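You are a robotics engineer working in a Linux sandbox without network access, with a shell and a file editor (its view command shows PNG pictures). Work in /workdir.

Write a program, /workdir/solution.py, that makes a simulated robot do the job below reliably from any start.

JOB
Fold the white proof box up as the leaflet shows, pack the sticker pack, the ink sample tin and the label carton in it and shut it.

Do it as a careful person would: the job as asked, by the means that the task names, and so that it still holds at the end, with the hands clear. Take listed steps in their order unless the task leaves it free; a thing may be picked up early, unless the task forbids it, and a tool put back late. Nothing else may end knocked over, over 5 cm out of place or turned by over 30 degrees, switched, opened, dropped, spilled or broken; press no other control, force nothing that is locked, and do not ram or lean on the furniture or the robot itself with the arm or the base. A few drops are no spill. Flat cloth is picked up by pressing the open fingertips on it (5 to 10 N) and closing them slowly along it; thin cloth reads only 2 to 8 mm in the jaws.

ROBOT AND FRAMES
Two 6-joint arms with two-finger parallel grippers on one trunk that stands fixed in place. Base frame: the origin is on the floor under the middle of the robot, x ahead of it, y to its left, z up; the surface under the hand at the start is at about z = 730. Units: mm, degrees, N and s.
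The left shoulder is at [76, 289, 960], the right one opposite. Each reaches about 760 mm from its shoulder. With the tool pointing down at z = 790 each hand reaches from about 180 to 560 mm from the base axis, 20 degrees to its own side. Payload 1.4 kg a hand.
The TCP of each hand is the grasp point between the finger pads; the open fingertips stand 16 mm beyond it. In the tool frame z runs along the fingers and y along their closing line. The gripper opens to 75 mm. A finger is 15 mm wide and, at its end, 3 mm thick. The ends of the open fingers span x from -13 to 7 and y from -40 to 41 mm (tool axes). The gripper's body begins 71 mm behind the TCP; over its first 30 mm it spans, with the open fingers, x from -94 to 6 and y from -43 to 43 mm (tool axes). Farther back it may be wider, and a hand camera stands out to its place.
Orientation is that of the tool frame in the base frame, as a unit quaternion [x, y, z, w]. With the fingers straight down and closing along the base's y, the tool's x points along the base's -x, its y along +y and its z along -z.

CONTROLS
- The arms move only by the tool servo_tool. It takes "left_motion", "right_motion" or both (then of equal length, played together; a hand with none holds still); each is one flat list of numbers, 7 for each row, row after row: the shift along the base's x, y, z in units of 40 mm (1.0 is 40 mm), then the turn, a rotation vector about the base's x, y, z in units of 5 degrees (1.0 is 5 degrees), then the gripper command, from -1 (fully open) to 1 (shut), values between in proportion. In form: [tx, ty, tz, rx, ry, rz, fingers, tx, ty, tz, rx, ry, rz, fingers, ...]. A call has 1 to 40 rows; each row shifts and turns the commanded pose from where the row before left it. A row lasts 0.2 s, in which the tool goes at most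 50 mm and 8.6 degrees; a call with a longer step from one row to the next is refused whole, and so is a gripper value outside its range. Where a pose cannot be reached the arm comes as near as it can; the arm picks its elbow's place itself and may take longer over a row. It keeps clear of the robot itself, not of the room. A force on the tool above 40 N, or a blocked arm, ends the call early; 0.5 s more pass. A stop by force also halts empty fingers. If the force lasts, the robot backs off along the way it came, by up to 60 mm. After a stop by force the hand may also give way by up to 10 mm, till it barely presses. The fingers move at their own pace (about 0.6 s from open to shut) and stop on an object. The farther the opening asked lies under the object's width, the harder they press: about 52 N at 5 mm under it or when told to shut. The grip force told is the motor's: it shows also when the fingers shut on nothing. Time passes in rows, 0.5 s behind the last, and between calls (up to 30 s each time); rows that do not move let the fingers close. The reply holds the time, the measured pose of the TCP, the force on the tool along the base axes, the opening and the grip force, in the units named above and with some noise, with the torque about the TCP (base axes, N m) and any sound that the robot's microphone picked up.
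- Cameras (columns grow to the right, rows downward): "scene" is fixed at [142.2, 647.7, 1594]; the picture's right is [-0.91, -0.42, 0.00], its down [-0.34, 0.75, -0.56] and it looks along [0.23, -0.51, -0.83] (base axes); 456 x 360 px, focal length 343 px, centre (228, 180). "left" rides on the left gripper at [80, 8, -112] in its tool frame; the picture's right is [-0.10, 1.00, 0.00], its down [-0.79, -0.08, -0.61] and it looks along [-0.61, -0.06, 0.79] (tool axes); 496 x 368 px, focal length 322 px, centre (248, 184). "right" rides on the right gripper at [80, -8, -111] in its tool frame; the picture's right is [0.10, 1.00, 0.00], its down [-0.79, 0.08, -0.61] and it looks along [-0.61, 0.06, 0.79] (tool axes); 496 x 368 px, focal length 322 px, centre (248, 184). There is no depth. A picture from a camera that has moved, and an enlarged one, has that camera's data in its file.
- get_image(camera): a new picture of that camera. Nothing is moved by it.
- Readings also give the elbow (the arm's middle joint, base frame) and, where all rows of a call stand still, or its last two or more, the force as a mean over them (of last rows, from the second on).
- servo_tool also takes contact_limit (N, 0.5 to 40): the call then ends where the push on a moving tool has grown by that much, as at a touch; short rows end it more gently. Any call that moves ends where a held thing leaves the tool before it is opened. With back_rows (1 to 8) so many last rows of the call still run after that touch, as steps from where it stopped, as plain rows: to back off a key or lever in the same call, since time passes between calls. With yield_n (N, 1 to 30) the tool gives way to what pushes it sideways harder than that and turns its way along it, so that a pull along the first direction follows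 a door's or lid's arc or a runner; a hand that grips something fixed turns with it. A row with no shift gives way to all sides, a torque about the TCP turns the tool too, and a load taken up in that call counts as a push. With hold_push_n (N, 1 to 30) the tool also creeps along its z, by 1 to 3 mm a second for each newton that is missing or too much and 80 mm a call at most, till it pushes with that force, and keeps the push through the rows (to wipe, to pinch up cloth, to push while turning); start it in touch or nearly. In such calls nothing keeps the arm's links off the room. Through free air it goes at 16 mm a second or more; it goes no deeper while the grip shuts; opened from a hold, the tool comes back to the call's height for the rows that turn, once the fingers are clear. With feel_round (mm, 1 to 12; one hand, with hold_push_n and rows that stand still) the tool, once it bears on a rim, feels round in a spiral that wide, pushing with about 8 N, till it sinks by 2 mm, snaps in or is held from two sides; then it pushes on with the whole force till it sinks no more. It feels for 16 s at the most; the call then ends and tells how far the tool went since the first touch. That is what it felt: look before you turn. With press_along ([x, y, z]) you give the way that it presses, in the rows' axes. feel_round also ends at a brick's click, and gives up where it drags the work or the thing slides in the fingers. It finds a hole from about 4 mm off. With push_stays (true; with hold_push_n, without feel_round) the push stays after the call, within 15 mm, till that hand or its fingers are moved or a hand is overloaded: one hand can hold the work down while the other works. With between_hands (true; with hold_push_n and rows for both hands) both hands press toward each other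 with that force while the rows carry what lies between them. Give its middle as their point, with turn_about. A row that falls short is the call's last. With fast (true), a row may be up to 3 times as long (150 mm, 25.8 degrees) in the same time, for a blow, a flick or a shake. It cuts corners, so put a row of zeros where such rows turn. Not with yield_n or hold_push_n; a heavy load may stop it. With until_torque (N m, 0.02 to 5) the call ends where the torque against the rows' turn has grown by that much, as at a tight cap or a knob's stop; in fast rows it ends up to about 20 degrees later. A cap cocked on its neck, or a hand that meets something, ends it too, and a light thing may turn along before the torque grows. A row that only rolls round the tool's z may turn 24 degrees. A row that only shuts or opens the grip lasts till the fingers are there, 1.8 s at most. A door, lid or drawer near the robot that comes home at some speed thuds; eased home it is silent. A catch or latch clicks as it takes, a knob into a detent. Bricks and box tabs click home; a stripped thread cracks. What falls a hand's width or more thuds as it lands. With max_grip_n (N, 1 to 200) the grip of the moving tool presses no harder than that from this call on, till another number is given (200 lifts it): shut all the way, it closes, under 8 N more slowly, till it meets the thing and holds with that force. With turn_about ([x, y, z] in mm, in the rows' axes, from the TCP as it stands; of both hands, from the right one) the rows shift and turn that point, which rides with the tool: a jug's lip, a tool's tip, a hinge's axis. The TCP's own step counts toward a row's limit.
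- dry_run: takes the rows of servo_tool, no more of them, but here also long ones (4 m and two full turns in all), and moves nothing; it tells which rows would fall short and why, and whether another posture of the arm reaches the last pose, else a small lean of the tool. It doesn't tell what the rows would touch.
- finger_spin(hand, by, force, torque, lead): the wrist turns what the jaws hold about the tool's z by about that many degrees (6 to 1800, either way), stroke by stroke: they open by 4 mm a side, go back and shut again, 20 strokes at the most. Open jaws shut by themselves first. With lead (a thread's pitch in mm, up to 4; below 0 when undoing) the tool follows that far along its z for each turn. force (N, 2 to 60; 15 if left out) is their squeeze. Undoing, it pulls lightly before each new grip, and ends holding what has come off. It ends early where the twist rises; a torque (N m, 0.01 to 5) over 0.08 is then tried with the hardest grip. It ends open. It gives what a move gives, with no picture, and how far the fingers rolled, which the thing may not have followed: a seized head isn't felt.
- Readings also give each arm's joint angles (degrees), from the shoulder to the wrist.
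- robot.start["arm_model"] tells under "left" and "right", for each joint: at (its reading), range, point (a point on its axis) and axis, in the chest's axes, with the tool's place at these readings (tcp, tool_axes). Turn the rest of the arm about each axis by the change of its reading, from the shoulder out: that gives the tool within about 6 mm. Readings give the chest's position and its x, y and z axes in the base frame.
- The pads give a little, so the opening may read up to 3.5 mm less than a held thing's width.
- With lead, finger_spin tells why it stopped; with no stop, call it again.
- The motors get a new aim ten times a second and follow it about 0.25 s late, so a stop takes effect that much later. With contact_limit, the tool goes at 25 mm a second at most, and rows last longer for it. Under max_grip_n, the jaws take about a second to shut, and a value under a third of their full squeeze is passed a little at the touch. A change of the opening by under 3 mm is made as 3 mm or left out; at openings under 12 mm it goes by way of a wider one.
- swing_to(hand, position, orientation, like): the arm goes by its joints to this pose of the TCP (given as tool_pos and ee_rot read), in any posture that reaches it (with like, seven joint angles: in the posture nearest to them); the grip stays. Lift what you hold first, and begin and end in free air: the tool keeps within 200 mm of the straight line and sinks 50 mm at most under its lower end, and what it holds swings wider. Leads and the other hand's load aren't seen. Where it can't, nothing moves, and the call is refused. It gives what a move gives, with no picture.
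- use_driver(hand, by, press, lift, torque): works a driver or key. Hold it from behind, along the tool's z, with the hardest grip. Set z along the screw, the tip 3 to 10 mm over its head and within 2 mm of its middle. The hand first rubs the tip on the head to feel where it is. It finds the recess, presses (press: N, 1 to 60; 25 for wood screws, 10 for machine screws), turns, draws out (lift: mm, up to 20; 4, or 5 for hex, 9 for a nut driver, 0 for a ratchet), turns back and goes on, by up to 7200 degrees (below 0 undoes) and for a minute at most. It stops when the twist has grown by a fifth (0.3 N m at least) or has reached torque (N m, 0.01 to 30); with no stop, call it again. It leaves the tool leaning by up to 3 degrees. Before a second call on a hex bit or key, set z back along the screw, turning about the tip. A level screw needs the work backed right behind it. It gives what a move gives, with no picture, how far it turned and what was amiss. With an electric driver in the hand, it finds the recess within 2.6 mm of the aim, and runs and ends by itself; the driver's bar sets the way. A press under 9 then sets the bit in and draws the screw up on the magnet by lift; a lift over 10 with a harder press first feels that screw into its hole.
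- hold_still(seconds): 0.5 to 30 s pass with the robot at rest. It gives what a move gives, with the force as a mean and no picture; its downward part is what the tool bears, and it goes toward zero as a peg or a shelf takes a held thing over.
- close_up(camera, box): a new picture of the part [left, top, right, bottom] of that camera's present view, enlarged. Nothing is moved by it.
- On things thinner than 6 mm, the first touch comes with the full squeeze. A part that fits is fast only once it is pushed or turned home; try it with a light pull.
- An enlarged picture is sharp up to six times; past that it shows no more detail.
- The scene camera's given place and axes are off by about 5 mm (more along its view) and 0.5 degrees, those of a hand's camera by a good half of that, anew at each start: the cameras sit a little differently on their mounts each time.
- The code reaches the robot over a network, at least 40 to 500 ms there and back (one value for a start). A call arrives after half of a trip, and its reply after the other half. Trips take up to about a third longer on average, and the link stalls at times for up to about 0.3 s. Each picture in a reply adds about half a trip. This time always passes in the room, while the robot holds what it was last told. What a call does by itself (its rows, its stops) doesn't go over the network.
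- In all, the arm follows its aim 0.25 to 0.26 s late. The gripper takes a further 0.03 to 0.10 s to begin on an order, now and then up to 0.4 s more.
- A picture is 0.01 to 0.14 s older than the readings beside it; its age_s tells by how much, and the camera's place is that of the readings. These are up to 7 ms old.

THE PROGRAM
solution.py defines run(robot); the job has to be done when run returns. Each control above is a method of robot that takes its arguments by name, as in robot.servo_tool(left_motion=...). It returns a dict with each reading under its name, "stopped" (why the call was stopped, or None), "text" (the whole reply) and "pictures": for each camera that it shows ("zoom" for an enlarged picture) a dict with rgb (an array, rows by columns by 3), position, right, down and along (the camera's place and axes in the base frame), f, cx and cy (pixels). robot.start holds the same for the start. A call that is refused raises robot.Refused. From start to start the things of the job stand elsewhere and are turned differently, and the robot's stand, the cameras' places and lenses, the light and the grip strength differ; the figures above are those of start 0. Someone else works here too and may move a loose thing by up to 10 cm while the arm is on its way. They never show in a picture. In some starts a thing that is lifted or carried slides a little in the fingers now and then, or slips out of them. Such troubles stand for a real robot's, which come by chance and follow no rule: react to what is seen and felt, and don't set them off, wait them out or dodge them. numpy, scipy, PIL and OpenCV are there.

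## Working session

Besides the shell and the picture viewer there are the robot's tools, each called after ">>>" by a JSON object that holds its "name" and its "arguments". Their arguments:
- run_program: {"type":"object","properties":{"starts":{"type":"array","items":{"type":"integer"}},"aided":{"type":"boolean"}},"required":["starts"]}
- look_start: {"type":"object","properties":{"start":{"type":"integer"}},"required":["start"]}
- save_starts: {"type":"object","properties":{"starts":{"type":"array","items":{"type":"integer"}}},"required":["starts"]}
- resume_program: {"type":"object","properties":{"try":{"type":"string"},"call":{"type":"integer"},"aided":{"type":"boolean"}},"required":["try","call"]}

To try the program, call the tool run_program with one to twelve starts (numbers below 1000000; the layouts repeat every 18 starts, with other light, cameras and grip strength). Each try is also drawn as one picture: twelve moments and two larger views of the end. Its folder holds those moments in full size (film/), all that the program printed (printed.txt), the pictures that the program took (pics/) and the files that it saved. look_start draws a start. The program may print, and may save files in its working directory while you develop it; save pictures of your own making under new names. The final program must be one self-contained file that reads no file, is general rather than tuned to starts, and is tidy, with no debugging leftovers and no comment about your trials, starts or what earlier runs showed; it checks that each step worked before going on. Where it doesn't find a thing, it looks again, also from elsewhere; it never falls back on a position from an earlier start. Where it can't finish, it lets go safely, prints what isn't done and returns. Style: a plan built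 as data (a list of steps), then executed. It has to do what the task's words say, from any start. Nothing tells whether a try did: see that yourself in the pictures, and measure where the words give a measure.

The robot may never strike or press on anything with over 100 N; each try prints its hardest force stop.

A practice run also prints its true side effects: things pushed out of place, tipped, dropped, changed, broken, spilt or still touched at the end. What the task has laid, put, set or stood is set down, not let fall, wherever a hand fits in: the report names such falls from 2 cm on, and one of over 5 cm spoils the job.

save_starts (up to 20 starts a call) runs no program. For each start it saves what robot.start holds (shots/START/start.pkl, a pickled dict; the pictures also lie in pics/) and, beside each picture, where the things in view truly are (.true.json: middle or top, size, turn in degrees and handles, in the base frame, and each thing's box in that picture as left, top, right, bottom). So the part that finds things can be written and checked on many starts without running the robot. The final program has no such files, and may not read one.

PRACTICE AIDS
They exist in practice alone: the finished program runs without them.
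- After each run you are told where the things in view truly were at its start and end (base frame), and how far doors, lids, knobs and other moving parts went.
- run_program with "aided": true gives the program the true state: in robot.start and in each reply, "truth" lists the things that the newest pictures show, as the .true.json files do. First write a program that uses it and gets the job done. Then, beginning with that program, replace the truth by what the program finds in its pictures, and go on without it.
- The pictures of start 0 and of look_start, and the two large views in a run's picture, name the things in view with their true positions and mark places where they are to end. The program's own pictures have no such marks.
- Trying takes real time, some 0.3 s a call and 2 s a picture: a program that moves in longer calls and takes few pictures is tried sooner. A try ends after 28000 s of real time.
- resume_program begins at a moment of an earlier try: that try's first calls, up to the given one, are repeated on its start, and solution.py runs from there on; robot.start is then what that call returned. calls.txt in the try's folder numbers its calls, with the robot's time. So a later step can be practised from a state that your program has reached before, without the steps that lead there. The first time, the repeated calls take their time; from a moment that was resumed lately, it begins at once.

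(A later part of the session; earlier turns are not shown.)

```bash
cd /workdir; cat src/8_lid* src/8b_packing* src/9_job*
```

```text
# ---------------------------------------------------------------- the lid

LID = ['lid', 'lid flap', 'left lid wing', 'right lid wing']


def on_lid(wall, lid, a, off=0):
    """How far back and how high a spot of the lid's outside is, a given way from its crease."""
    spot = 86.5 + MID * 1j + 49.9 * cis(wall) + (a - (MID + off) * 1j) * cis(wall + lid * (a > 0))
    return spot.real, spot.imag


def on_flap(lid, flap, off=0):
    """The same for a spot near the end of the flap's outside, with the back wall upright."""
    spot = complex(*on_lid(90, lid, 163.1, -MID)) + (30 - (off - 2) * 1j) * cis(90 + lid + flap)
    return spot.real, spot.imag


class Closer(Folder):
    """Raising the lid and shutting it."""

    def midline(self, yaw, lean, v, z):
        """Shut fingertips at a place over the box's middle line, the hand leaning toward the back."""
        return self.box.frame() * placed(turn(X, -lean) @ turn(Z, yaw) @ fingers(), vec(0, v, z))

    @action
    def hold_floor(self, arm):
        how = yield Reach(arm, product((90, 270), (-20, -25)), lambda *how: [self.midline(*how, -15, z) for z in (70, 2)], lambda yaw, lean: .5 * lean, press=22)
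        self.travel(arm, self.midline(*how, -15, 20), 0, tolerance=3)
        self.move(arm, Way(self.midline(*how, -15, 4), speed=10), Way(self.midline(*how, -15, 2), push=[(tip(), -22 * Z)]))

    @action
    def lift_lid(self, arm, top=45):
        """Lifts the lid by its flap, so that it stays high enough for a finger to get under it."""
        flap = self.box.angle['lid flap']

        def pose(flip, lean, rise, up=0):
            R = np.array([np.cross(flip * Z, -Y), flip * Z, -Y]).T @ turn(Y, lean)
            box = self.box.bent({'back wall': .55 * rise, 'lid': .55 * rise, 'lid flap': flap + 4 * (rise > 5)})
            return box.panel('lid flap') * placed(R, vec(0, 309.5 + up, MID))
        how = yield Reach(arm, product((1, -1), (0, -15, 15)), lambda *how: [pose(*how, 0, 40), *(pose(*how, a) for a in (0, top / 2, top))],
                          lambda flip, lean: .3 * abs(lean))
        self.travel(arm, pose(*how, 0, 40), 30, tolerance=2)
        self.move(arm, Way(pose(*how, 0), speed=15), Way(None, 0, rows=5), max_grip_n=16)
        self.move(arm, *[Way(pose(*how, a), rows=1) for a in np.linspace(0, top, 14)])
        self.wait(10)
        self.move(arm, *[Way(pose(*how, a), rows=1) for a in np.linspace(top, .6 * top, 4)], Way(None, 36, rows=4), Way(pose(*how, .5 * top, 45)))

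    def behind(self, wall, lid):
        """Where the fingertips come down behind the lid."""
        return self.midline(90, 35, on_lid(wall, lid, 163)[0] + 24, 24)

    @action
    def swing_lid(self, arm):
        """Pushes the lid up from under its far end."""
        wall, lid = self.box.angle['back wall'], self.box.angle['lid']
        path = [on_lid(wall, lid, 146, 14), *(on_lid(.9 * a, 1.1 * a, 146) for a in np.linspace((wall + lid) / 2 + 2, 55, 10))]
        lean, = yield Reach(arm, product((35, 40, 45)), lambda lean: [self.behind(wall, lid), *(self.midline(90, lean, *p) for p in path[::2])],
                            lambda lean: .2 * abs(lean - 40), LID)
        self.travel(arm, self.behind(wall, lid), 0, tolerance=3)
        self.move(arm, *[Way(self.midline(90, lean, *p), speed=20) for p in path])
        self.wait(10)
        self.move(arm, *[Way(self.midline(90, lean, *p), speed=20) for p in path[:3:-1]], Way(self.behind(14, 22)))

    @action
    def stand_back_wall(self, arm):
        """Pushes the back wall upright from behind, near the lid's crease."""
        wall, lid = self.box.angle['back wall'], self.box.angle['lid']

        def pose(lean, angle, a, off=0):
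            return self.midline(90, lean - .2 * (angle - 25), *on_lid(angle, lid, a, off))

        def poses(lean):
            return [self.behind(wall, lid), pose(lean, wall, 80, 40), pose(lean, wall, 6), pose(lean, 90, -6)]
        lean, = yield Reach(arm, product(range(45, 66, 5)), poses, lambda lean: -3 * lean, LID)
        self.travel(arm, self.behind(wall, lid), 0, tolerance=5)
        self.move(arm, Way(pose(lean, wall, 80, 40)), Way(pose(lean, wall, 30, 14)), Way(pose(lean, wall, 6, 2), speed=10))
        for angle in np.linspace(wall, 90, 7)[1:]:
            self.track(arm, pose(lean, angle, 6 - .2 * (angle - wall)))
        self.wait(12)
        arm.extra[:] = 0
        self.move(arm, Way(pose(lean, 50, 0, 25)), Way(self.behind(25, 30)))

    @action
    def hold_front(self, arm):
        """A fingertip on the front wall's top keeps the box from sliding."""
        path = [(-80, 90), (-80, 53), on_flap(58, 62, 22), on_flap(79, 102)]
        self.front = yield Reach(arm, product((90, 270), (-55, -50)), lambda *how: [self.midline(*how, *p) for p in path], lambda yaw, lean: .2 * lean)
        self.travel(arm, self.midline(*self.front, -80, 64), 0, tolerance=1.5)
        T = self.midline(*self.front, -80, 55)
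        self.move(arm, Way(T, speed=8), Way(T, push=[(tip(), -12 * Z)]))

    @action
    def close_lid(self, arm, other):
        """One fingertip brings the lid down from near its crease; the other hand steers the flap in behind the front wall."""
        wall, lid, back = self.box.angle['back wall'], self.box.angle['lid'], self.box.frame().R[:, 1]

        def pose(lean, wall, lid, off=0):
            return self.midline(90, lean - .3 * (wall + lid - 70), *on_lid(wall, lid, 24, off))
        path = [*np.linspace((wall, lid), (91, min(lid + 22, 56)), 4), (91, 62)]
        lean, = yield Reach(arm, product((45, 50, 55)), lambda lean: [pose(lean, wall, lid, 40), *(pose(lean, *p) for p in path[::2]), pose(lean, 90, 80)],
                            lambda lean: .2 * abs(lean - 50), LID)
        ahead = 1

        def both(lid, down, *spot):
            """The fingertip on the lid is held in its place by pushing forward more or less."""
            nonlocal ahead
            A, B = pose(lean, 90, lid), self.midline(*self.front, *spot)
            for _ in range(4):
                self.play((arm, [Way(A, push=[(tip(), -down * Z - ahead * back)], speed=8)]), (other, [Way(B, speed=8)]))
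                behind = (arm.true()(tip()) - A(tip())) @ back
                if abs(behind) < 2 and other.miss(B) < 2:
                    break
                ahead = np.clip(ahead + .3 * behind, -2, 10)
                other.insist()
        self.travel(arm, pose(lean, wall, lid, 60), 0, tolerance=3)
        self.move(arm, Way(pose(lean, wall, lid, 8)))
        for w, a in path[1:]:
            self.move(arm, Way(pose(lean, w, a), push=[(tip(), -min(2, (w - wall) / 20) * back - 5 * max(0, -cos(w + a)) * Z)], rows=5))
        self.wait(5)
        self.move(other, Way(self.midline(*self.front, -80, 55), rows=3), Way(self.midline(*self.front, -80, 62)))
        both(63, 3, -130, 66)
        self.box = self.box.bent({'back wall': 90, 'lid': 60})
        self.look(other, 'lid', 'lid flap', at=(0, -60, 70))
        lid, flap = self.box.angle['lid'], self.box.angle['lid flap']
        self.travel(other, self.midline(*self.front, *on_flap(lid, flap, 30)), 0, tolerance=3)
        both(63, 3, *on_flap(lid, flap, 6))
        lid = min(lid + 3, 70)
        for lid, flap, down in (*((lid, f, 3) for f in np.arange(flap + 10, 90, 20)), (lid, 95, 5), (lid + 2, 108, 8), (75, 106, 10), (79, 102, 12)):
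            both(lid, down, *on_flap(lid, flap))
        other.extra[:], ahead = 0, 3
        both(80, 14, -105, 70)
        self.box = self.box.bent({'lid': 92, 'lid flap': 86})

    @action
    def press_lid(self, arm):
        how = yield Reach(arm, product((0, 90, 180, 270), (-10, -20, -30, -40)), lambda *how: [self.midline(*how, -55, z) for z in (110, 53)],
                          lambda yaw, lean: .2 * abs(lean), LID)
        T = self.midline(*how, -55, 53)
        self.travel(arm, T.shifted(40 * Z), 0, tolerance=3)
        self.move(arm, Way(T, speed=8), Way(T, push=[(tip(), -5 * Z)]))
        self.wait(8)
        self.let_go(arm)
# ---------------------------------------------------------------- packing

def grasp(place, turned, lean, tilt):
    """The tool frame that takes an item across its width."""
    x, y, z, yaw = place
    height = 3 + corner_drop(lean) + 10 * cos(lean) + 26 * abs(sin(tilt))
    return planar(x, y, yaw, z) * placed(turn(Z, 90 + turned) @ fingers(tilt, lean), height * Z, tip() - 10 * Z)


class Packer(Closer):
    """Finding the items and laying them in the box."""

    def inside(self, place):
        return np.abs(self.box.frame().inv()(place[:3])[:2]).max() < 72

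    def spot_item(self, name, picture, most=2.5):
        """Notes where an item is, if this picture shows it well enough."""
        place, miss = find_item(name, picture, self.items[name][2])
        if place is not None:
            on_board = cv2.pointPolygonTest(np.float32(self.board[:, :2]), tuple(map(float, place[:2])), False) > 0
            place, miss = find_item(name, picture, BOARD_FLOOR if on_board else TABLE + 3 * self.inside(place))
        if miss < most:
            self.items[name] = place
            self.list_things()
        return miss < most

    def seek_item(self, name):
        """Looks for an item where it was, then in the box and over the table."""
        x, y = self.items[name][:2]
        for spot, distance in (((x, y), 280), ((x, y), 420), (self.box.pose[:2], 350), *((spot, 400) for spot in BESIDE)):
            with suppress(OutOfReach):
                if self.spot_item(name, self.peer(self.right, vec(*spot, TABLE), distance), 3.5):
                    return
        raise Trouble(f'the {name} is not to be seen')

    @action
    def transfer(self, arm, name):
        """Takes an item and sets it down in the box; gives up where it is not where it was seen or is not held."""
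        item, seen = ITEMS[name], self.items[name]
        wide, B = item.width + 16, self.box.frame()

        def grips(turned, lean, tilt, laid):
            goal = (*B((*item.spot, 3)), self.box.pose[2] + laid - turned)
            return grasp(self.items[name], turned, lean, tilt), grasp(goal, turned, lean, tilt)

        def poses(*how):
            take, put = grips(*how)
            return [take.shifted(60 * Z), take, put.shifted(66 * Z), put]
        turns = (0, 180) if item.width < item.length else range(0, 360, 30)
        how = yield Reach(arm, product(turns, range(-40, 41, 10), (0, -8, 8), (0, 180)), poses, lambda turned, lean, tilt, laid: .15 * abs(lean) + abs(tilt))
        self.travel(arm, grips(*how)[0].shifted(60 * Z), OPEN, tolerance=3)
        self.wait(.5)
        if not self.spot_item(name, self.shoot(arm)) or np.linalg.norm(self.items[name][:2] - seen[:2]) > 20:
            return
        self.items[name][3] = seen[3] + wrap(2 * (self.items[name][3] - seen[3])) / 2 * (item.width < item.length)
        take, put = grips(*how)
        self.track(arm, take.shifted(36 * Z), wide, 1.2, max_grip_n=item.grip)
        self.move(arm, Way(take, speed=8), Way(take, rows=2))
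        if arm.miss(take) < 6:
            self.move(arm, Way(None, 0, rows=10))
        if abs(arm.opening - item.width) < 7 and self.move(arm, Way(take.shifted(25 * Z), speed=8)):
            self.travel(arm, put.shifted(62 * Z), tolerance=1.5)
            self.move(arm, Way(put.shifted(5 * Z), speed=10), Way(put, speed=3), Way(put, push=[(tip(), -1.5 * Z)], rows=4))
            self.items[name] = np.r_[B((*item.spot, 3)), self.box.pose[2]]
        T = arm.true(arm.goal)
        self.move(arm, Way(T, wide - 2, rows=4), Way(T.shifted(70 * Z), speed=12))

    @action
    def draw_near(self, arm, name):
        """Presses on an item with the open fingertips and draws it toward the shoulder."""
        x, y, z, yaw = self.items[name]
        toward = unit((arm.chain.points[0] - (x, y, z)) * (1, 1, 0))
        top = vec(x, y, z + ITEMS[name].height + 1) + 8 * toward

        def pose(flip, lean):
            return placed(np.array([-toward, np.cross(toward, Z), Z]).T @ turn(Z, 90) @ fingers(0, lean, flip), top + corner_drop(lean) * Z)
        T = pose(*(yield Reach(arm, product((1, -1), range(-60, 61, 10)), lambda *how: [pose(*how).shifted(by) for by in (40 * Z, 0, 70 * toward)],
                               lambda flip, lean: .2 * abs(lean))))
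        self.travel(arm, T.shifted(20 * Z), 30, tolerance=2)
        down = [(tip(), -5 * Z)]
        self.move(arm, Way(T, speed=6), Way(T, push=down), Way(T.shifted(70 * toward), push=down, speed=6), Way(T.shifted(70 * toward), push=down, rows=2))
        self.let_go(arm)
        self.items[name][:3] += 70 * toward
# ---------------------------------------------------------------- the job

SPOTS, YAWS = list(product(range(300, 521, 20), range(0, 341, 20))), np.arange(-22.5, 46, 7.5)
SLIPS = vec((10, -8, -3), (-10, 8, 3), (10, 8, 3), (-10, -8, -3))


class Job(Packer):
    """The steps of the plan, each with its check."""

    def serves(self, box, needs):
        """Whether the hands would reach for these actions, each with its folds, if the box lay there."""
        real = self.box
        try:
            for angles, act, *args in needs:
                self.box = box.bent(angles)
                if not any(ease > 1.5 for _, ease in self.rated(act.reach(self, *args), alone=True)):
                    return False
            return True
        finally:
            self.box = real

    def route(self, needs):
        """The next stop on the way to the nearest free place that serves, or None."""
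        here, things = self.box.pose, cKDTree(self.things[:, :2])
        rims = self.box.frame().inv()(self.box.rims())

        def clearance(pose):
            F = planar(*pose)
            points = F(rims)
            return min(things.query(points[:, :2])[0].min(), F([(0, 0, 0), (0, 70, 0)])[:, 0].min() - self.edge - 40,
                       points[:, 0].min() - 100, self.wall + 20 - points[:, 1].max())
        least = min(16, clearance(here) - 2)
        places = np.array([(*spot, yaw) for spot in SPOTS for yaw in (YAWS if self.handles() else here[2:])])
        free = [pose for pose in sorted(places, key=lambda pose: np.linalg.norm((pose - here) * (1, 1, 2.5))) if clearance(pose) > 20]
        for margin, pose in product((1, .4, 0), free):
            if all(self.serves(self.box.moved(pose + margin * slip), needs) for slip in SLIPS):
                for stop in (pose, np.r_[pose[:2], here[2]], np.r_[here[:2], pose[2]]):
                    if min(map(clearance, np.r_[np.linspace(here, stop, 8), np.linspace(stop, pose, 8)])) > least:
                        return stop

    def bring(self, *needs):
        """Moves the box until the hands reach for these actions, or for as many of the first ones as they can anywhere."""
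        for _ in range(8):
            if not needs:
                raise Trouble('there is no place on the table where the hands reach the box')
            if self.serves(self.box, needs):
                return
            stop, act = self.route(needs), Job.carry if self.handles() else Job.slide
            if stop is None:
                needs = needs[:-1]
                continue
            ways = ((arm, self.box.pose + part * (stop - self.box.pose)) for part in (1, .5) for arm in self.arms)
            arm, stop = next((way for way in ways if self.serves(self.box, [({}, act, *way)])), (self.left, stop))
            self.park(self.other(arm))
            act(self, arm, stop)
            self.look(arm)
        raise Trouble('the box does not come to where the hands reach it')

    def fold_up(self, name, rest):
        """Folds a panel until it stays at this angle."""
        top, arm = rest / SPRING + 2, self.left
        strokes = [({name: 0}, Job.ratchet, arm, name, top), ({name: 50}, Job.roll, arm, name, top), ({name: 70}, Job.lay, arm, name, top)]
        for _ in range(14):
            now = self.box.angle[name]
            if now > rest - 3:
                return
            stage = int(now > 45) + int(now > 64)
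            self.bring(*strokes[stage:1 + int(rest > 48) + int(rest > 67)])
            self.park(self.right)
            strokes[stage][1](self, arm, name, top)
            self.look(arm, name, at=(*HINGES[name][1], 0))
        raise Trouble(f'the {name} does not stay up')

    def turn_ears(self):
        left, right = self.arms
        for name in EARS * 2:
            if self.box.angle[name] < 70:
                self.bring(*(({}, Job.roll_ear, left, ear, 143) for ear in EARS if self.box.angle[ear] < 70))
                self.park(left)
                self.hold(right, product((-60, 0, 60), (-112, -168)), (Job.roll_ear, left, name, 143))
                self.roll_ear(left, name, 143)
                self.let_go(right)
                self.look(left, name, HINGES[name][0])
        if min(self.box.angle[name] for name in EARS) < 70:
            raise Trouble('an ear does not stay in')

    def lock_front(self):
        left, right = self.arms
        self.fold_up('inner wall', 24)
        self.bring(({}, Job.roll_front, right), (TRAY, Job.press_top, left, right))
        self.sounds = ''
        self.park(right)
        self.hold(left, [(0, 20), (0, 45)], (Job.roll_front, right))
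        self.roll_front(right)
        self.let_go(left)
        self.look(left, at=(0, -30, 0))
        self.press_top(left, right)
        self.park(right)
        self.look(left, 'front wall', at=(0, -50, 20))
        if self.sounds.count('click') < 2 or self.box.angle['front wall'] < 82:
            raise Trouble('the tabs have not clicked home')

    def raise_lid(self):
        left, right = self.arms
        stages = [({}, Job.lift_lid, left), ({'back wall': 6, 'lid': 9}, Job.swing_lid, left), ({'back wall': 20, 'lid': 32}, Job.stand_back_wall, left)]
        raised = {'back wall': 44, 'lid': 30}
        self.bring(*stages, ({}, Job.hold_floor, right), (raised, Job.hold_front, right), (raised, Job.close_lid, left, right),
                   *((raised, Job.transfer, right, name) for name in ITEMS if self.within_reach(name)))
        self.park(left)
        self.hold_floor(right)
        for _ in range(5):
            wall, lid = self.box.angle['back wall'], self.box.angle['lid']
            if wall > 36:
                return self.let_go(right)
            stage = int(wall + lid > 10) + int(wall + lid > 42)
            stages[stage][1](self, left)
            self.box = self.box.bent(stages[stage + 1][0] if stage < 2 else raised)
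            self.look(left, 'back wall', 'lid', at=(0, 170, 40))
        raise Trouble('the lid does not stay up')

    def within_reach(self, name):
        return any(self.right.solve(grasp(self.items[name], *how).shifted(60 * Z))[1] > 3
                   for how in product(range(0, 360, 180 if ITEMS[name].width < ITEMS[name].length else 30), range(-40, 41, 10), (0, -8, 8)))

    def pack(self):
        """Packs the items in their order; one that lies too far comes last, and is drawn nearer first."""
        self.park(self.left)
        for name in sorted(ITEMS, key=lambda name: not self.within_reach(name)):
            for _ in range(7):
                self.seek_item(name)
                if self.inside(self.items[name]):
                    break
                (self.transfer if self.within_reach(name) else self.draw_near)(self.right, name)
            else:
                raise Trouble(f'the {name} is not in the box')

    def shut(self):
        left, right = self.arms
        for _ in range(3):
            self.look(right, 'back wall', 'lid', at=(0, 40, 50))
            self.park(left)
            self.hold_front(right)
            self.close_lid(left, right)
            self.press_lid(right)
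            self.let_go(left)
            self.park(right)
            self.wait(10)
            self.look(left, 'lid', 'lid flap', at=(0, -20, 50))
            if self.box.angle['lid'] > 85:
                return
        raise Trouble('the lid does not stay shut')

    def leave(self):
        """Lets go of whatever the hands touch, and takes them away."""
        for arm in self.arms:
            with suppress(Trouble, self.robot.Refused):
                arm.extra[:] = 0
                self.move(arm, Way(arm.true(), min(OPEN, arm.opening + 16), rows=4))
                self.let_go(arm)
            with suppress(Trouble, self.robot.Refused):
                self.park(arm)


PLAN = [
    ('find the blank and map the table', Job.survey),
    ('stand the right side up', Job.fold_up, 'right side', 86),
    ('stand the left side up', Job.fold_up, 'left side', 86),
    ('turn the four ears in', Job.turn_ears),
    ('roll the front wall over the ears and lock it', Job.lock_front),
    ('fold the left wing of the lid', Job.fold_up, 'left lid wing', 87),
    ('fold the right wing of the lid', Job.fold_up, 'right lid wing', 87),
    ('fold the flap of the lid', Job.fold_up, 'lid flap', 60),
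    ('raise the back wall and the lid', Job.raise_lid),
    ('pack the three items', Job.pack),
    ('shut the lid and tuck its flap in', Job.shut),
]


def run(robot):
    job = Job(robot)
    for done, (what, step, *args) in enumerate(PLAN):
        try:
            step(job, *args)
        except (Trouble, robot.Refused) as trouble:
            print(f'Stopped: {trouble}. Not done:', '; '.join(what for what, *_ in PLAN[done:]))
            break
        print('Done:', what)
    job.leave()
```

```bash
cd /workdir; cat dev/harness.py dev/x_all.py dev/x_rat.py dev/l.sh dev/v.sh dev/ed.py build.py; ls runs | tail -8
```

```text
"""development harness: logging, truth, checkpoints.  Loaded by a stub solution.py"""
import sys,os,pickle,traceback,importlib.util,time,inspect
import numpy as np
sys.path.insert(0,'/workdir/dev')
from an import boxpose
np.set_printoptions(precision=1,suppress=True,linewidth=200)
SHORT={'left side':'LS','right side':'RS','front wall':'FW','wall top':'WT','inner wall':'IW','back wall':'BW','lid':'LID','lid flap':'FL','left lid wing':'LW','right lid wing':'RW','left front ear':'LFE','right front ear':'RFE','left back ear':'LBE','right back ear':'RBE'}
def load(path):
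    spec=importlib.util.spec_from_file_location('prog',path); P=importlib.util.module_from_spec(spec); sys.modules['prog']=P; spec.loader.exec_module(P); return P
class Tap:
    """counts calls, records pictures and truth"""
    def __init__(s,r): s.r=r; s.n=0; s.start=r.start; s.Refused=r.Refused; s.rec=[]; s.truth={}; s.fresh=set(); s.t=0; s.last=''; s.job=None; s.log=open('log.txt','w'); s.take(r.start)
    def say(s,*a,v=0): print(('    ' if v else '')+' '.join(str(x) for x in a),file=s.log,flush=True)
    def take(s,r):
        if r.get('truth'):
            s.truth.update({t['name']:t for t in r['truth']}); s.fresh={t['name'] for t in r['truth']}
    def pose(s):
        if 'white proof box' not in s.fresh: return None
        o,y=boxpose([s.truth[k] for k in s.fresh]); return np.array([o[0],o[1],y])
    def angles(s): return {k:s.truth['white proof box '+k]['now'] for k in SHORT if 'white proof box '+k in s.fresh}
    def __getattr__(s,k):
        f=getattr(s.r,k)
        def g(**a):
            s.n+=1; r=f(**a); s.t=r.get('time',s.t)
            if k in('get_image','close_up'):
                s.take(r); j=s.job
                s.rec.append(dict(n=s.n,cam=a['camera'],pic=list(r['pictures'].values())[0],truth=r.get('truth'),q={x.hand:x.q.copy() for x in j.arms},w={x.hand:x.opening for x in j.arms},err={x.hand:x.error.copy() for x in j.arms},pose=j.box.pose.copy(),angle=dict(j.box.angle)))
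            elif k=='dry_run':
                if 'would fall short' in r['text']: s.say('dry',r['text'][:170],v=1)
            else:
                ex=[l[:170] for l in r['text'].split('\n') if l and not l.startswith(('time','left_','right_','chest','left joints allow','right joints allow','stops so','head pan'))]
                if ex: s.say('  !!',s.n,caller(),*ex)
            return r
        return g
def caller():
    out=[]; f=sys._getframe(1)
    while f:
        if f.f_globals.get('__name__') in('prog',) or f.f_code.co_name=='go':
            if f.f_code.co_name not in('play','move','run','<genexpr>','do','<listcomp>'): out.append(f.f_code.co_name)
        f=f.f_back
    return '<'.join(out[:2])
def why(P,j,reach):
    arm=reach.arm; pts=np.r_[j.box.raised(reach.but),j.things]; out=[]; beside=P.spheres(j.other(arm),j.other(arm).q)
    for o in reach.options:
        M=[]; Ts=reach.poses(*o)
        for T in Ts:
            q,m=arm.solve(T); S=P.spheres(arm,q); M.append([m,P.room(T,pts)-3,P.trunk_gap(S[:-2])/2,P.gap(S,beside)/2])
        for q in P.aims(arm,Ts,reach.press): S=P.spheres(arm,q); M.append([99,99,P.trunk_gap(S[:-2])/2,P.gap(S,beside)/2])
        M=np.array(M); out.append((M.min(),o,M.min(0),M.argmin(0)))
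    r=max(out,key=lambda r:r[0]); return f'{np.array(r[1],float)} ik,room,trunk,other {r[2]} {r[3]}'
def instrument(P,tap):
    H=P.Hands; play=H.play; choose=H.choose
    def play2(j,*parts,**o):
        r=play(j,*parts,**o); B=j.box.frame().inv()
        for a,_ in parts:
            tap.say(tap.n,caller(),a.hand[0],B(a.true()(P.tip())),'miss',B.R@(a.true()(P.tip())-a.true(a.goal)(P.tip())),'w',a.opening,'F',np.round(B.R@a.force),'dq',a.q-a.goal,v=1)
        return r
    def choose2(j,reach):
        reach=reach._replace(options=list(reach.options)); arm,poses=reach.arm,reach.poses
        try: o=choose(j,reach)
        except P.Trouble: tap.say('  why',caller(),why(P,j,reach)); raise
        if not caller().startswith('peer'): tap.last=getattr(poses,'__qualname__','').split('.')[1]+str([round(float(v)) for v in o]).replace(' ','')
        tap.say('choose',caller(),arm.hand[0],np.array(o,float),'ease %.1f'%next(j.rated(reach._replace(options=[o]),False))[1],v=1); return o
    H.play=play2; H.choose=choose2
    route=P.Job.route
    def route2(j,needs):
        t=time.process_time(); r=route(j,needs); tap.say('  route',[n[1].__name__ for n in needs],j.box.pose,'->',r,'%.0fs'%(time.process_time()-t)); return r
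    P.Job.route=route2
    if hasattr(P.Eyes,'look'):
        look=P.Eyes.look
        def look2(j,*a,**k):
            old=dict(j.box.angle); n=len(tap.rec); r=look(j,*a,**k); tp=tap.pose(); ta=tap.angles()
            if tp is not None:
                if not hasattr(j,'gauge'): j.gauge=j.box.pose-tp
                tp=tp+j.gauge
            tap.rec[-1]['after']=(j.box.pose.copy(),dict(j.box.angle))
            tap.say(f'  {tap.last} p{n}-{len(tap.rec)-1} t{tap.t:.0f}',j.box.pose,'' if tp is None else f'e{j.box.pose-tp}','s%.2f'%r.share(),
                    *[f"{v}={j.box.angle[k]:.0f}"+(f"({ta[k]:.0f})" if k in ta else '') for k,v in SHORT.items() if abs(j.box.angle[k]-old[k])>3 or abs(j.box.angle[k]-ta.get(k,j.box.angle[k]))>4])
            return r
        P.Eyes.look=look2
def mark(tap,note=''):
    j=tap.job; pickle.dump(({k:v for k,v in vars(j).items() if k!='robot'},tap.truth),open(f'state_{tap.n}.pkl','wb')); tap.say('==',tap.n,f't{tap.t:.0f}',note)
def drive(P,robot,go,resume=None,cls='Job'):
    tap=Tap(robot); instrument(P,tap); C=getattr(P,cls)
    if resume:
        j=C.__new__(C); d,tap.truth=pickle.load(open(f'/workdir/runs/{resume[0]}/state_{resume[1]}.pkl','rb')); vars(j).update(d); j.robot=tap; tap.n=resume[1]
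    else:
        j=C(tap); pickle.dump({k:v for k,v in robot.start.items()},open('start.pkl','wb'))
    tap.job=j
    try: go(j,tap)
    except Exception: tap.say(traceback.format_exc()[-600:])
    finally: pickle.dump(tap.rec,open('rec.pkl','wb')); tap.say('end',tap.n,f't{tap.t:.0f}')
def steps(P,j,tap,first,last=99):
    for i,(what,step,*args) in list(enumerate(P.PLAN))[first:last]:
        step(j,*args)
        if i==0: tap.say('blank',j.box.pose,tap.pose(),'edge',j.edge,'pics',len(tap.rec)); j.look(j.left)
        mark(tap,f'{i} {what}')
    j.leave()
def run(robot): drive(P,robot,go)
def go(j,tap): steps(P,j,tap,0)
def run(robot): drive(P,robot,go,resume=('077_start13',118))
def probe(j,tap,a,C,flip,name,note,st):
    p=j.shoot(a); C0=a.camera(a.q); ta=tap.angles().get(name,-99)
    if st.get('last') is not None: p.camera=C0*st['last']
    tp=tap.pose(); b=j.box.moved(tp+j.gauge if tp is not None else j.box.pose).bent({name:ta})
    fit=Fit(b,[p],pose=(0,0,0),camera=(8,1.5),reaches=(16,12,9,7,5,4,3,2,2)); K=fit.cameras[0]; st['last']=C0.inv()*K
    T=b.crease(name).inv()*K*C0.inv()*a.true(); w=a.opening
    tap.say('  ',note,'a%.1f w%.1f sq%.0f F%.0f'%(ta,w,a.squeeze,a.force[2]),'in',T(tip(-flip,w))[[0,2]],'out',T(tip(flip,w))[[0,2]],'box',C.inv()(b.crease(name).p)[:2],'s%.2f'%fit.share())
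def trial(j,tap,name,along,flip,t0,inner,outer,grip,seq):
    a=j.left; C,length=j.box.crease(name),HINGES[name][3]; span=length+8; st={}
    at=lambda w,tilt,z=2: C*placed(fingers(tilt,0,flip),vec(-8,along,z),tip(-flip,w))
    def way(w,tilt,ask,down,lift=0,pull=0,**k): return Way(at(w,tilt),ask,[(tip(-flip,w),-down*Z),(tip(flip,w),lift*Z-pull*C.R[:,0])],**k)
    tap.say(name,along,flip,'t0',t0,'in',inner,'out',outer,'grip',grip,j.box.pose,'%.0f'%j.box.angle[name])
    j.travel(a,at(span+9,t0,16),span+9,tolerance=1.2)
    j.move(a,Way(at(span+9,t0,6),speed=12),way(span+9,-3,span+9,inner,-outer)); probe(j,tap,a,C,flip,name,'down',st)
    j.move(a,way(span,-3,span-22,inner,-outer,3,rows=6),max_grip_n=grip); probe(j,tap,a,C,flip,name,'pinch',st)
    for t,down,lift,pull in seq:
        j.move(a,way(span,t,span-22,down,lift,pull,rows=2),max_grip_n=grip); probe(j,tap,a,C,flip,name,f't{t}',st)
    j.move(a,Way(None,70,push=[(tip(),-10*Z)],rows=3),Way(at(70,4,4)),Way(at(70,4,40)),max_grip_n=45)
    T=C*placed(fingers(0,0,flip),vec(length-8,along,2)); j.travel(a,T.shifted(30*Z),0,tolerance=3); j.move(a,Way(T,speed=10),Way(T,push=[(tip(),-10*Z)]),Way(T,rows=2),Way(T.shifted(40*Z)))
    j.look(a,name)
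def go(j,tap):
    base=((0,20,-2,4),(3,22,2,4),(6,21,2,4),(10,21,3,4))
    trial(j,tap,'right side',-40,-1,-3,18,6,14,base)
    trial(j,tap,'right side',-40,-1,-6,12,12,14,((0,18,-5,4),(3,22,0,4),(6,22,2,4),(10,22,3,4)))
    trial(j,tap,'right side',-40,-1,-6,14,10,8,((0,20,-3,0),(3,24,0,0),(6,24,2,0),(10,24,3,0)))
    trial(j,tap,'inner wall',-15,-1,-6,14,10,8,((0,20,-3,0),(3,24,0,0),(6,24,2,0),(10,24,3,0)))
#!/bin/bash
# l.sh RUN STARTS...  short logs
r=$1; shift
for s in "$@"; do echo "=== $s"; grep -v "^    \|^  File\|^Traceback\|^$\|^~\|^\^" /workdir/runs/${r}_start$s/log.txt | sed 's/ hand out of reach, approached as far as the arm can//; s/; the commanded pose is now the measured one//; s/ (the readings are from after the stop)//; s/ p\([0-9]*\)-\([0-9]*\) t[0-9]*/ p\2/; s/  */ /g' | cut -c1-${W:-170} | tail -${N:-60}; done
#!/bin/bash
# v.sh RUN START FROM TO  verbose lines by call number
awk -v a=$3 -v b=$4 '{n=($1=="!!")?$2:$1} n+0>=a && n+0<=b' /workdir/runs/$1_start$2/log.txt | grep -v "travel<view" | sed 's/<[a-z_]*//; s/  */ /g; s/\[ /[/g; s/; the commanded pose is now the measured one//' | cut -c1-${W:-150}
def sub(f,a,b,n=1):
    f=f if '/' in f else __import__('glob').glob(f'/workdir/src/{f}_*')[0]
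    s=open(f).read(); assert s.count(a)>=1,(f,a); open(f,'w').write(s.replace(a,b) if n==0 else s.replace(a,b,n))
def between(f,a,b,new):
    """replace from the start of a up to (not including) b"""
    f=f if '/' in f else __import__('glob').glob(f'/workdir/src/{f}_*')[0]
    s=open(f).read(); i=s.index(a); k=len(s) if b is None else s.index(b,i+1); open(f,'w').write(s[:i]+new+s[k:])
"""build.py            -> solution.py, self-contained
   build.py FILE       -> development stub that runs FILE's go(j, tap) on a snapshot of the sources"""
import glob,sys,os
code='\n\n'.join(open(f).read() for f in sorted(glob.glob('/workdir/src/[0-9]*.py')))
if len(sys.argv)==1:
    open('/workdir/solution.py','w').write(code)
else:
    os.makedirs('/workdir/dev/built',exist_ok=True)
    path='/workdir/dev/built/prog_%03d.py'%len(glob.glob('/workdir/dev/built/prog_*.py')); open(path,'w').write(code)
    open('/workdir/solution.py','w').write(f"import sys; sys.path.insert(0,'/workdir/dev')\nfrom harness import *\nP=load('{path}')\nfrom prog import *\n"+open(sys.argv[1]).read())
077_start11
077_start13
077_start15
077_start16
077_start17
077_start9
078_start13
079_start13
```

View /workdir/start0/pics/000_scene.png

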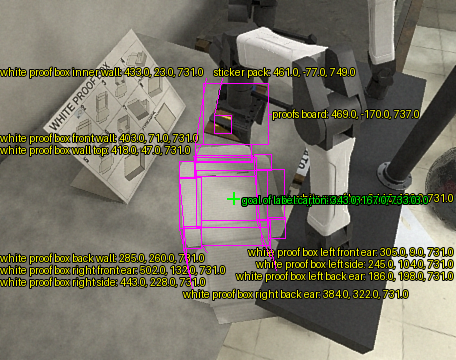

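```bash
cd /workdir; wc dev/ops.py; grep -n "^def \|^class " dev/ops.py; sed -n '/^def lay/,/^def [a-k,m-z]/p' dev/ops.py | head -60
```

```text
  476  3436 26512 dev/ops.py
12:def fingers(tilt=0, lean=0, flip=1):
17:def spheres(arm, q):
23:def trunk_gap(S):
28:def room(T, points):
35:def lowest(T):
39:def gap(A, B):
43:class Job:
```

```bash
cd /workdir; N=40 dev/l.sh 077 11 16
```

```text
=== 11
 !! 275 lay<fold_up stopped in row 21 (left hand): the held thing left the tool
 lay[-40,1] p46 [323.2 58.3 6.8] e[-1.6 0.9 0.2] s0.78 RS=74(76)
 lay[-40,1] p48 [322.1 58.3 6.9] e[-1.3 0.8 0.3] s0.75 RS=79(81)
 !! 308 lay<fold_up stopped in row 9 (left hand): the force on the tool passed its limit at 40 N
 lay[-40,1] p50 [322.6 59.1 6.7] e[-0.3 1.6 0.2] s0.77
 lay[-40,1] p52 [322.6 59.3 6.7] e[-0. 1.4 0.2] s0.81
== 336 t600 1 stand the right side up
 route ['ratchet', 'roll', 'lay'] [322.6 59.3 6.7] -> [380. 60. 15.] 3s
 carry[1,0,1,-20] p53 [378.8 59.4 14.4] e[-1.3 1.3 0.1] s0.89
 ratchet[0,-1,46] p55 [379.5 58.8 14.2] e[-0.3 1.1 0.2] s0.93 LS=5(5)
 ratchet[-40,-1,52] p57 [379.7 58.4 13.9] e[-0.3 0.7 0.1] s0.93
 ratchet[-40,-1,52] p59 [379.6 57.9 13.8] e[-0.5 0.2 0.2] s0.93 LS=8(8)
 ratchet[-40,-1,52] p61 [382.6 58.6 13.5] e[-0.5 0.7 0.2] s0.87 LS=33(34)
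 ratchet[-20,-1,46] p63 [380.6 57.2 13.3] e[-0.4 0. 0.1] s0.79 LS=59(59)
 roll[-20,-1,140] p65 [372. 52.7 13.6] e[0.1 0.2 0.2] s0.86 LS=83(82)
== 455 t833 2 stand the left side up
 route ['roll_ear', 'roll_ear', 'roll_ear', 'roll_ear'] [372. 52.7 13.6] -> [400. 140. -7.5] 8s
 carry[0,0,-1,0] p66 [395.2 139.8 -7.4] e[-2.1 0.5 0.2] s0.88
 roll_ear[-1,0,84] p68 [395.4 140.2 -7.1] e[-0.4 0.5 0.2] s0.83 LBE=81(82)
 roll_ear[-1,0,84] p70 [395.1 140.5 -7. ] e[-0.5 0.5 0.2] s0.85 RBE=82(82)
 roll_ear[1,0,84] p72 [396. 141.8 -7.1] e[-0.7 0.3 0.2] s0.82 LFE=81(80)
 roll_ear[1,0,84] p74 [398.1 140.9 -7.6] e[-0.2 -0.2 0.3] s0.79 RFE=79(79)
== 548 t1061 3 turn the four ears in
 ratchet[-15,-1,37] p76 [403.1 144.4 -7.9] e[-0.7 -0.1 -0.1] s0.76
 ratchet[-15,-1,37] p78 [408.5 148.1 -8.2] e[-0.8 0.1 -0.1] s0.76
 ratchet[-15,-1,37] p80 [411.2 151.7 -9. ] e[-2.6 0.3 0.5] s0.80
 ratchet[-15,-1,37] p82 [411.8 152.2 -8.8] e[-2.4 0.5 0.3] s0.81 RFE=78(76)
 ratchet[-15,-1,37] p84 [411.7 152.9 -8.8] e[-2.5 0.4 0.3] s0.77 IW=-5(-0)
 ratchet[-15,-1,37] p86 [412.2 153.8 -8.8] e[-2.3 0.1 0.3] s0.79 IW=-5(-0)
 ratchet[-15,-1,37] p88 [411.9 152.8 -8.8] e[-2.2 0.4 0.3] s0.80 IW=-4(-0)
 ratchet[-15,-1,37] p90 [412.1 154.1 -8.8] e[-2.1 0.4 0.3] s0.80 IW=-4(-0)
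 ratchet[-15,-1,37] p92 [412.4 155.9 -8.9] e[-2.4 0.5 0.5] s0.79
 ratchet[-15,-1,37] p94 [412.8 157.1 -8.9] e[-2.2 0.7 0.4] s0.79 IW=-4(-0)
 ratchet[-15,-1,37] p96 [412.6 157.7 -8.9] e[-2.4 0.2 0.4] s0.79 IW=-4(-0)
 ratchet[-15,-1,37] p98 [412.6 158.4 -8.9] e[-2.4 0.7 0.3] s0.79 IW=-5(-0)
 ratchet[-15,-1,37] p100 [413.2 160.6 -8.9] e[-2.4 0.6 0.6] s0.79 IW=-4(-0)
 ratchet[-15,-1,37] p102 [413.2 162.5 -9. ] e[-2.5 0.4 0.4] s0.81
recent call last):
prog.Trouble: the inner wall does not stay up
end 807 t1504
=== 16
blank [454.4 96.7 -11.8] [453.7 100.1 -11.5] edge 301.0 pics 28
 p28 [454.5 96. -12. ] e[0. 0. 0.] s0.97
== 119 t164 0 find the blank and map the table
 route ['ratchet', 'roll', 'lay'] [454.5 96. -12. ] -> [380. 260. -12.] 2s
 slide[0,0] p29 [396.1 229.1 -17.6] e[0.4 1.2 0.3] s0.85
 route ['ratchet', 'roll', 'lay'] [396.1 229.1 -17.6] -> [380. 240. -17.6] 0s
 slide[0,0] p30 [381.2 235.3 -18.8] e[-0.1 0.5 0.2] s0.94
 !! 144 ratchet<fold_up stopped in row 8 (left hand): the arm was blocked (hand on something outside)
 ratchet[0,-1,52] p32 [378.3 236.9 -19.2] e[0.2 0.5 0.1] s0.97 RS=5(6)
 ratchet[0,-1,52] p34 [366. 242.9 -20.3] e[1.4 0.5 0.1] s0.96
 ratchet[0,-1,52] p36 [353.7 249.2 -21.3] e[1.7 0.1 0.1] s0.97
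 ratchet[0,-1,52] p38 [340. 256.3 -22. ] e[ 1.7 -0.6 0.1] s0.96
 ratchet[0,-1,52] p40 [328.5 262.6 -21.3] e[0.5 0. 0.1] s0.96 RS=33(33)
 ratchet[40,-1,52] p42 [320. 265.6 -20.4] e[ 1.7 -0.3 0.1] s0.80 RS=51(49)
 roll[40,-1,140] p44 [331.1 264.8 -20.8] e[-2.6 0.6 0.1] s0.74 RS=80(84)
 lay[40,-1] p46 [329. 267. -20.5] e[ 0.5 -0.1 0.2] s0.88 RS=84(84)
== 282 t471 1 stand the right side up
 route ['ratchet', 'roll', 'lay'] [329. 267. -20.5] -> [400. 260. -22.5] 1s
 carry[1,0,1,0] p47 [383.5 262.8 -22.1] e[-0.6 1.5 0.4] s0.86
 !! 299 ratchet<fold_up left: row 6 (row 6: the arm would meet the robot's body; short by 11.0 mm and 2.0 degrees)
 ratchet[-40,-1,52] p49 [385.1 261.8 -22.5] e[0.3 0. 0.1] s0.87 LS=29(28)
 !! 319 ratchet<fold_up left: row 8 (row 8: the arm would meet the robot's body; short by 10.0 mm and 2.0 degrees)
 ratchet[-20,-1,52] p51 [385.4 264.3 -23.9] e[0.5 0.6 0.1] s0.85 LS=33(31)
 !! 337 ratchet<fold_up left: row 9 (row 9: the arm would meet the robot's body; short by 11.0 mm and 2.0 degrees)
 ratchet[-20,-1,52] p53 [389.3 263.5 -24. ] e[1.4 0.1 0.3] s0.87 LS=50(49)
 roll[-20,1,134] p55 [385.1 265.4 -23.8] e[-0.2 0.8 -0.1] s0.90 LS=80(78)
 lay[0,-1] p57 [385.6 265.4 -23.6] e[0.3 0.8 0.2] s0.89
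 lay[0,-1] p59 [386.3 265.5 -23.5] e[0.8 0.8 0.3] s0.90
 lay[0,-1] p61 [385.3 266. -23.8] e[0.2 1.2 0.2] s0.86
 lay[0,-1] p63 [385.4 264.9 -23.7] e[0.6 0.2 0.3] s0.89
 lay[0,-1] p65 [385.6 265.3 -23.6] e[0.8 0.5 0.4] s0.88
 lay[0,-1] p67 [385.4 264.9 -23.7] e[0.6 0.1 0.3] s0.89
 lay[0,-1] p69 [385.6 265.2 -23.7] e[0.8 0.5 0.3] s0.89
 lay[0,-1] p71 [385.2 265.6 -23.8] e[0.4 0.8 0.2] s0.87
 lay[0,-1] p73 [385.8 265.2 -23.8] e[0.8 0.5 0.2] s0.90
 lay[0,-1] p75 [385.8 264.8 -23.8] e[1. 0. 0.1] s0.89
prog.Trouble: the left side does not stay up
end 533 t1037
```

```bash
cd /workdir; grep -n "    def " dev/ops.py | tr -s ' ' | tr '\n' ';' | cut -c1-1500; echo; awk '/    def ratchet/,/    def roll_ear|    def ear/' dev/ops.py | head -130
```

```text
44: def other(self, arm):;47: def play(self, *parts, **options):;61: def read(self, reply):;66: def move(self, arm, *ways, **options):;69: def wait(self, seconds):;74: def settle(self, arm, T, tolerance=.8, tries=3):;81: def track(self, arm, T, width=None, tolerance=2.5, tries=3, **options):;90: def over(self, arm, T, height):;104: def travel(self, arm, T, width=None, height=68, tolerance=.8):;111: def park(self, arm):;114: def ease(self, arm, poses, points):;126: def passes(self, arm, poses):;137: def choose(self, options, poses, cost, but=()):;147: def slide_box(self, arm, pose, at=(0, 0)):;151: def grips(arm, yaw, lean):;163: def stroke(self, arm, name, places, top, seconds=10):;169: def lifting(most):;178: def laying():;191: def pose(along, flip, w, tilt, z=2):;194: def cost(arm, along, flip, most):;201: def way(w, tilt, ask, edge=0., pull=0, **k):;223: def ratchet(self, arm, name, places, top, press=16):;229: def pose(along, flip, w, tilt, z=2):;232: def cost(arm, along, flip, most):;239: def way(w, tilt, ask, down, edge, pull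, **k):;256: def fold(self, arm, name, places, rest):;266: def hold(self, arm, at, away, force=16):;270: def pose(arm, yaw, lean, z=2):;273: def cost(arm, yaw, lean):;280: def let_go(self, arm):;284: def roll_ear(self, arm, name, top=143, seconds=15):;289: def pose(arm, flip, lean, wall, angle, up=0):;306: def roll_front(self, arm, holder):;311: def pose(lean, flip, s, z, w, tilt):;329: def press_top(self, arm):;332: def pose(arm, yaw, lean, tilt, z

    def ratchet(self, arm, name, places, top, press=16):
        """One finger holds the blank down inside the crease, the other bites the panel's edge, and the hand tips over."""
        C, length, now = self.box.crease(name), HINGES[name][3], max(0, self.box.angle[name])
        first, last = (length * cis(a) + 8 for a in (now, top))
        w, tilt = first.real, np.angle(last / first, True)

        def pose(along, flip, w, tilt, z=2):
            return C * placed(fingers(tilt, 0, flip), vec(-8, along, z), tip(-flip, w))

        def cost(arm, along, flip, most):
            lead = arm.load(arm.solve(pose(along, flip, length, 25))[0], vec(0, 0, -20, 0, 0, 0))[1]
            return .02 * abs(along) + .05 * lead - .8 * most
        _, *o, most = self.choose(product([arm], places, (1, -1), {min(tilt, t) for t in (52, 46, 40)}),
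                                  lambda a, c, f, m: [pose(c, f, w + 8, 0, 60), *(pose(c, f, w, t) for t in (0, m / 2, m))], cost, but=[name])
        flip = o[1]

        def way(w, tilt, ask, down, edge, pull, **k):
            return Way(pose(*o, w, tilt), ask, [(tip(-flip, w), -down * Z), (tip(flip, w), edge * Z - pull * C.R[:, 0])], **k)
        self.travel(arm, pose(*o, w + 9, -3, 14 + length * sin(now)), w + 9, tolerance=1.2)
        self.move(arm, Way(pose(*o, w + 9, -3, 4), speed=12), way(w + 9, -3, w + 9, press - 2, -6, 0))
        self.move(arm, *[way(w, -3, w - 22, press - 2, -6, 3, rows=3)] * 2, max_grip_n=14)
        self.st(arm, C, f'pinch {w:.0f}', tip(-flip, arm.opening))
        held = np.clip(arm.opening, w - 8, w + 4)
        self.move(arm, *[way(held, t, w - 22, press + d, e, p, rows=2) for t, d, e, p in ((3, 2, 2, 4), (9, 1, 3, 4), (18, 0, 4, 3))], max_grip_n=14)
        self.st(arm, C, 'mid', tip(-flip, arm.opening))
        self.move(arm, *[way(held - .1 * (t - 18), t, w - 22, press - 1, 4, 2, rows=2) for t in np.linspace(18, most, 5)[1:]], max_grip_n=12)
        self.st(arm, C, f'top {most:.0f}', tip(-flip, arm.opening))
        self.wait(6)
        self.look(arm.hand, note='top')
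        w = min(arm.opening + 25, OPEN)
        self.move(arm, way(w, most, w, press, 0, 0, rows=3), way(w, 4, w, press, 0, 0, speed=24), Way(pose(*o, w, 4, 4)), Way(pose(*o, w, 4, 16 + length)), max_grip_n=45)
        self.look(arm.hand, note='done')

    def fold(self, arm, name, places, rest):
        for _ in range(8):
            now = self.box.angle[name]
            if now > rest - 4:
                return
            if now < 46:
                self.ratchet(arm, name, places, rest / .59)
            else:
                self.roll(arm, name, places, rest / .59)

    def hold(self, arm, at, away, force=16):
        """Presses the blank down with the open fingertips, the hand leaning away from the work."""
        B = self.box.frame()

        def pose(arm, yaw, lean, z=2):
            return B * placed(turn(Z, yaw) @ fingers(0, lean), vec(*at, z + 5 * abs(np.sin(np.radians(lean)))))

        def cost(arm, yaw, lean):
            T = B.inv() * pose(arm, yaw, lean)
            return -.25 * (T(CORNERS)[:, :2] @ unit(vec(*away))).min()
        o = self.choose(product([arm], range(0, 360, 15), range(-40, 41, 10)), lambda *o: [pose(*o, 70), pose(*o)], cost)
        self.travel(arm, pose(*o, 15), 0, tolerance=3)
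        self.move(arm, Way(pose(*o, 3), speed=10), Way(pose(*o), push=[(tip(), -force * Z)]))

    def let_go(self, arm):
        T = arm.true(arm.goal)
        self.move(arm, Way(T, rows=2), Way(Frame(T.p + 60 * Z, T.R)))

    def roll_ear(self, arm, name, top=143, seconds=15):
```

```bash
cd /workdir; sed -n 163,222p dev/ops.py; grep -n "def roll" dev/*.py; dev/v.sh 077 16 385 400
```

```text
    def stroke(self, arm, name, places, top, seconds=10):
        """One finger holds the blank down inside a crease while the other closes on the panel and carries it round."""
        C, length, now = self.box.crease(name), HINGES[name][3], max(0, self.box.angle[name])
        foot = -min(OPEN - 8 - length * cos(now), length + 4)
        level = -2 if now < 12 else 1

        def lifting(most):
            """Angle, opening and tilt while the panel's edge stays at one spot of the finger."""
            path, skew = [], np.angle(length * cis(now) - foot, True) - level
            for angle in np.arange(now, min(top, 126), 2):
                edge = length * cis(angle) - foot
                tilt = np.angle(edge, True) - skew
                path += [(angle, abs(edge) * cos(skew), tilt)] * int(tilt < most)
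            return [path[int(i)] for i in np.linspace(0, len(path) - 1, 8)]

        def laying():
            """The same while the fingertip bears on the panel's outer face."""
            path = []
            for angle in np.linspace(now, top, 9):
                spot = (.68 * length - 2j) * cis(angle) - foot
                tilt = np.angle(spot, True)
                path.append((angle, max(abs(spot), length * cos(angle - tilt) - foot * cos(tilt)), tilt))
            return path
        steep = now >= 62
        flat = now < 12
        paths = {0: laying()} if steep else {most: lifting(most) for most in (46, 41, 36)}
        grip, press = (12, 20) if flat else (9, 20)

        def pose(along, flip, w, tilt, z=2):
            return C * placed(fingers(tilt, 0, flip), vec(foot, along, z), tip(-flip, w))

        def cost(arm, along, flip, most):
            lead = arm.load(arm.solve(pose(along, flip, length, 25))[0], vec(0, 0, -20, 0, 0, 0))[1]
            return .02 * abs(along) + .05 * lead - .8 * most
        _, *o, most = self.choose(product([arm], places, (1, -1), paths),
                                  lambda a, c, f, m: [pose(c, f, OPEN, level, 60), *(pose(c, f, *p[1:]) for p in paths[m][::-3])], cost, but=[name])
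        path, flip = paths[most], o[1]

        def way(w, tilt, ask, edge=0., pull=0, **k):
            """The inner finger presses down; the outer one presses down too, or lifts."""
            return Way(pose(*o, w, tilt), ask, [(tip(-flip, w), -(press + max(edge, 0)) * Z), (tip(flip, w), edge * Z - pull * C.R[:, 0])], **k)
        seat = -3 * flat
        self.travel(arm, pose(*o, OPEN, level, 14 + length * sin(now)), OPEN, tolerance=1.5)
        self.move(arm, Way(pose(*o, OPEN, level, 4), speed=12), way(OPEN, level, OPEN, seat))
        if steep:
            self.move(arm, way(OPEN, .6 * path[0][2], OPEN), *[way(w, t, w, min(0, 6 * cos(a)), rows=2) for a, w, t in path], max_grip_n=45)
        else:
            w = path[0][1]
            self.move(arm, *[way(w, level, length - 14, seat, 2 * flat, rows=3)] * 2, max_grip_n=grip)
            self.st(arm, C, f'pinch {w:.0f}', tip(-flip, arm.opening))
            shift = np.clip(arm.opening - w, -8, 8)
            self.move(arm, *[way(w + shift, t, min(path[-1][1], length) - 14, 4 * cos(a), 2 * flat, rows=2) for a, w, t in path[1:]], max_grip_n=grip)
        self.st(arm, C, f'top {np.array(path[-1])}', tip(-flip, arm.opening))
        self.wait(seconds if steep else 3)
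        self.look(arm.hand, note='top')
        w = arm.opening
        self.move(arm, way(min(w + 25, OPEN), path[-1][2], min(w + 25, OPEN), rows=3), way(OPEN, 4, OPEN, speed=24), Way(pose(*o, OPEN, 4, 4)),
                  Way(pose(*o, OPEN, 4, 16 + length)), max_grip_n=45)
        self.look(arm.hand, note='done')

dev/ops.py:284:    def roll_ear(self, arm, name, top=143, seconds=15):
dev/ops.py:306:    def roll_front(self, arm, holder):
dev/ops.py:349:    def roll(self, arm, name, places, top=148, seconds=12):
 388 travel l [-77. -1.7 61.2] miss [-0.7 -1.7 -1.3] w 74.8 F [0. -0. 1.]
 389 settle l [-79.4 -1.7 59.5] miss [-3.1 -1.7 -2.9] w 74.8 F [-1. -0. 0.]
 390 settle l [-78.5 -1.4 59.5] miss [-2.2 -1.4 -3. ] w 74.8 F [-1. 0. -1.]
 391 settle l [-76.7 -0.5 60.4] miss [-0.4 -0.6 -2. ] w 74.8 F [1. -1. -1.]
 392 lay l [-85.5 -4.1 1. ] miss [-9.2 -4.1 -1.7] w 74.8 F [-1. -0. 18.]
 393 lay l [-58.7 -3.4 8.2] miss [-7. -3.4 -3.4] w 30.4 F [2. -1. 21.]
 395 lay l [-72.2 3.6 74.2] miss [4. 3.6 7. ] w 74.6 F [-0. 1. -1.]
```

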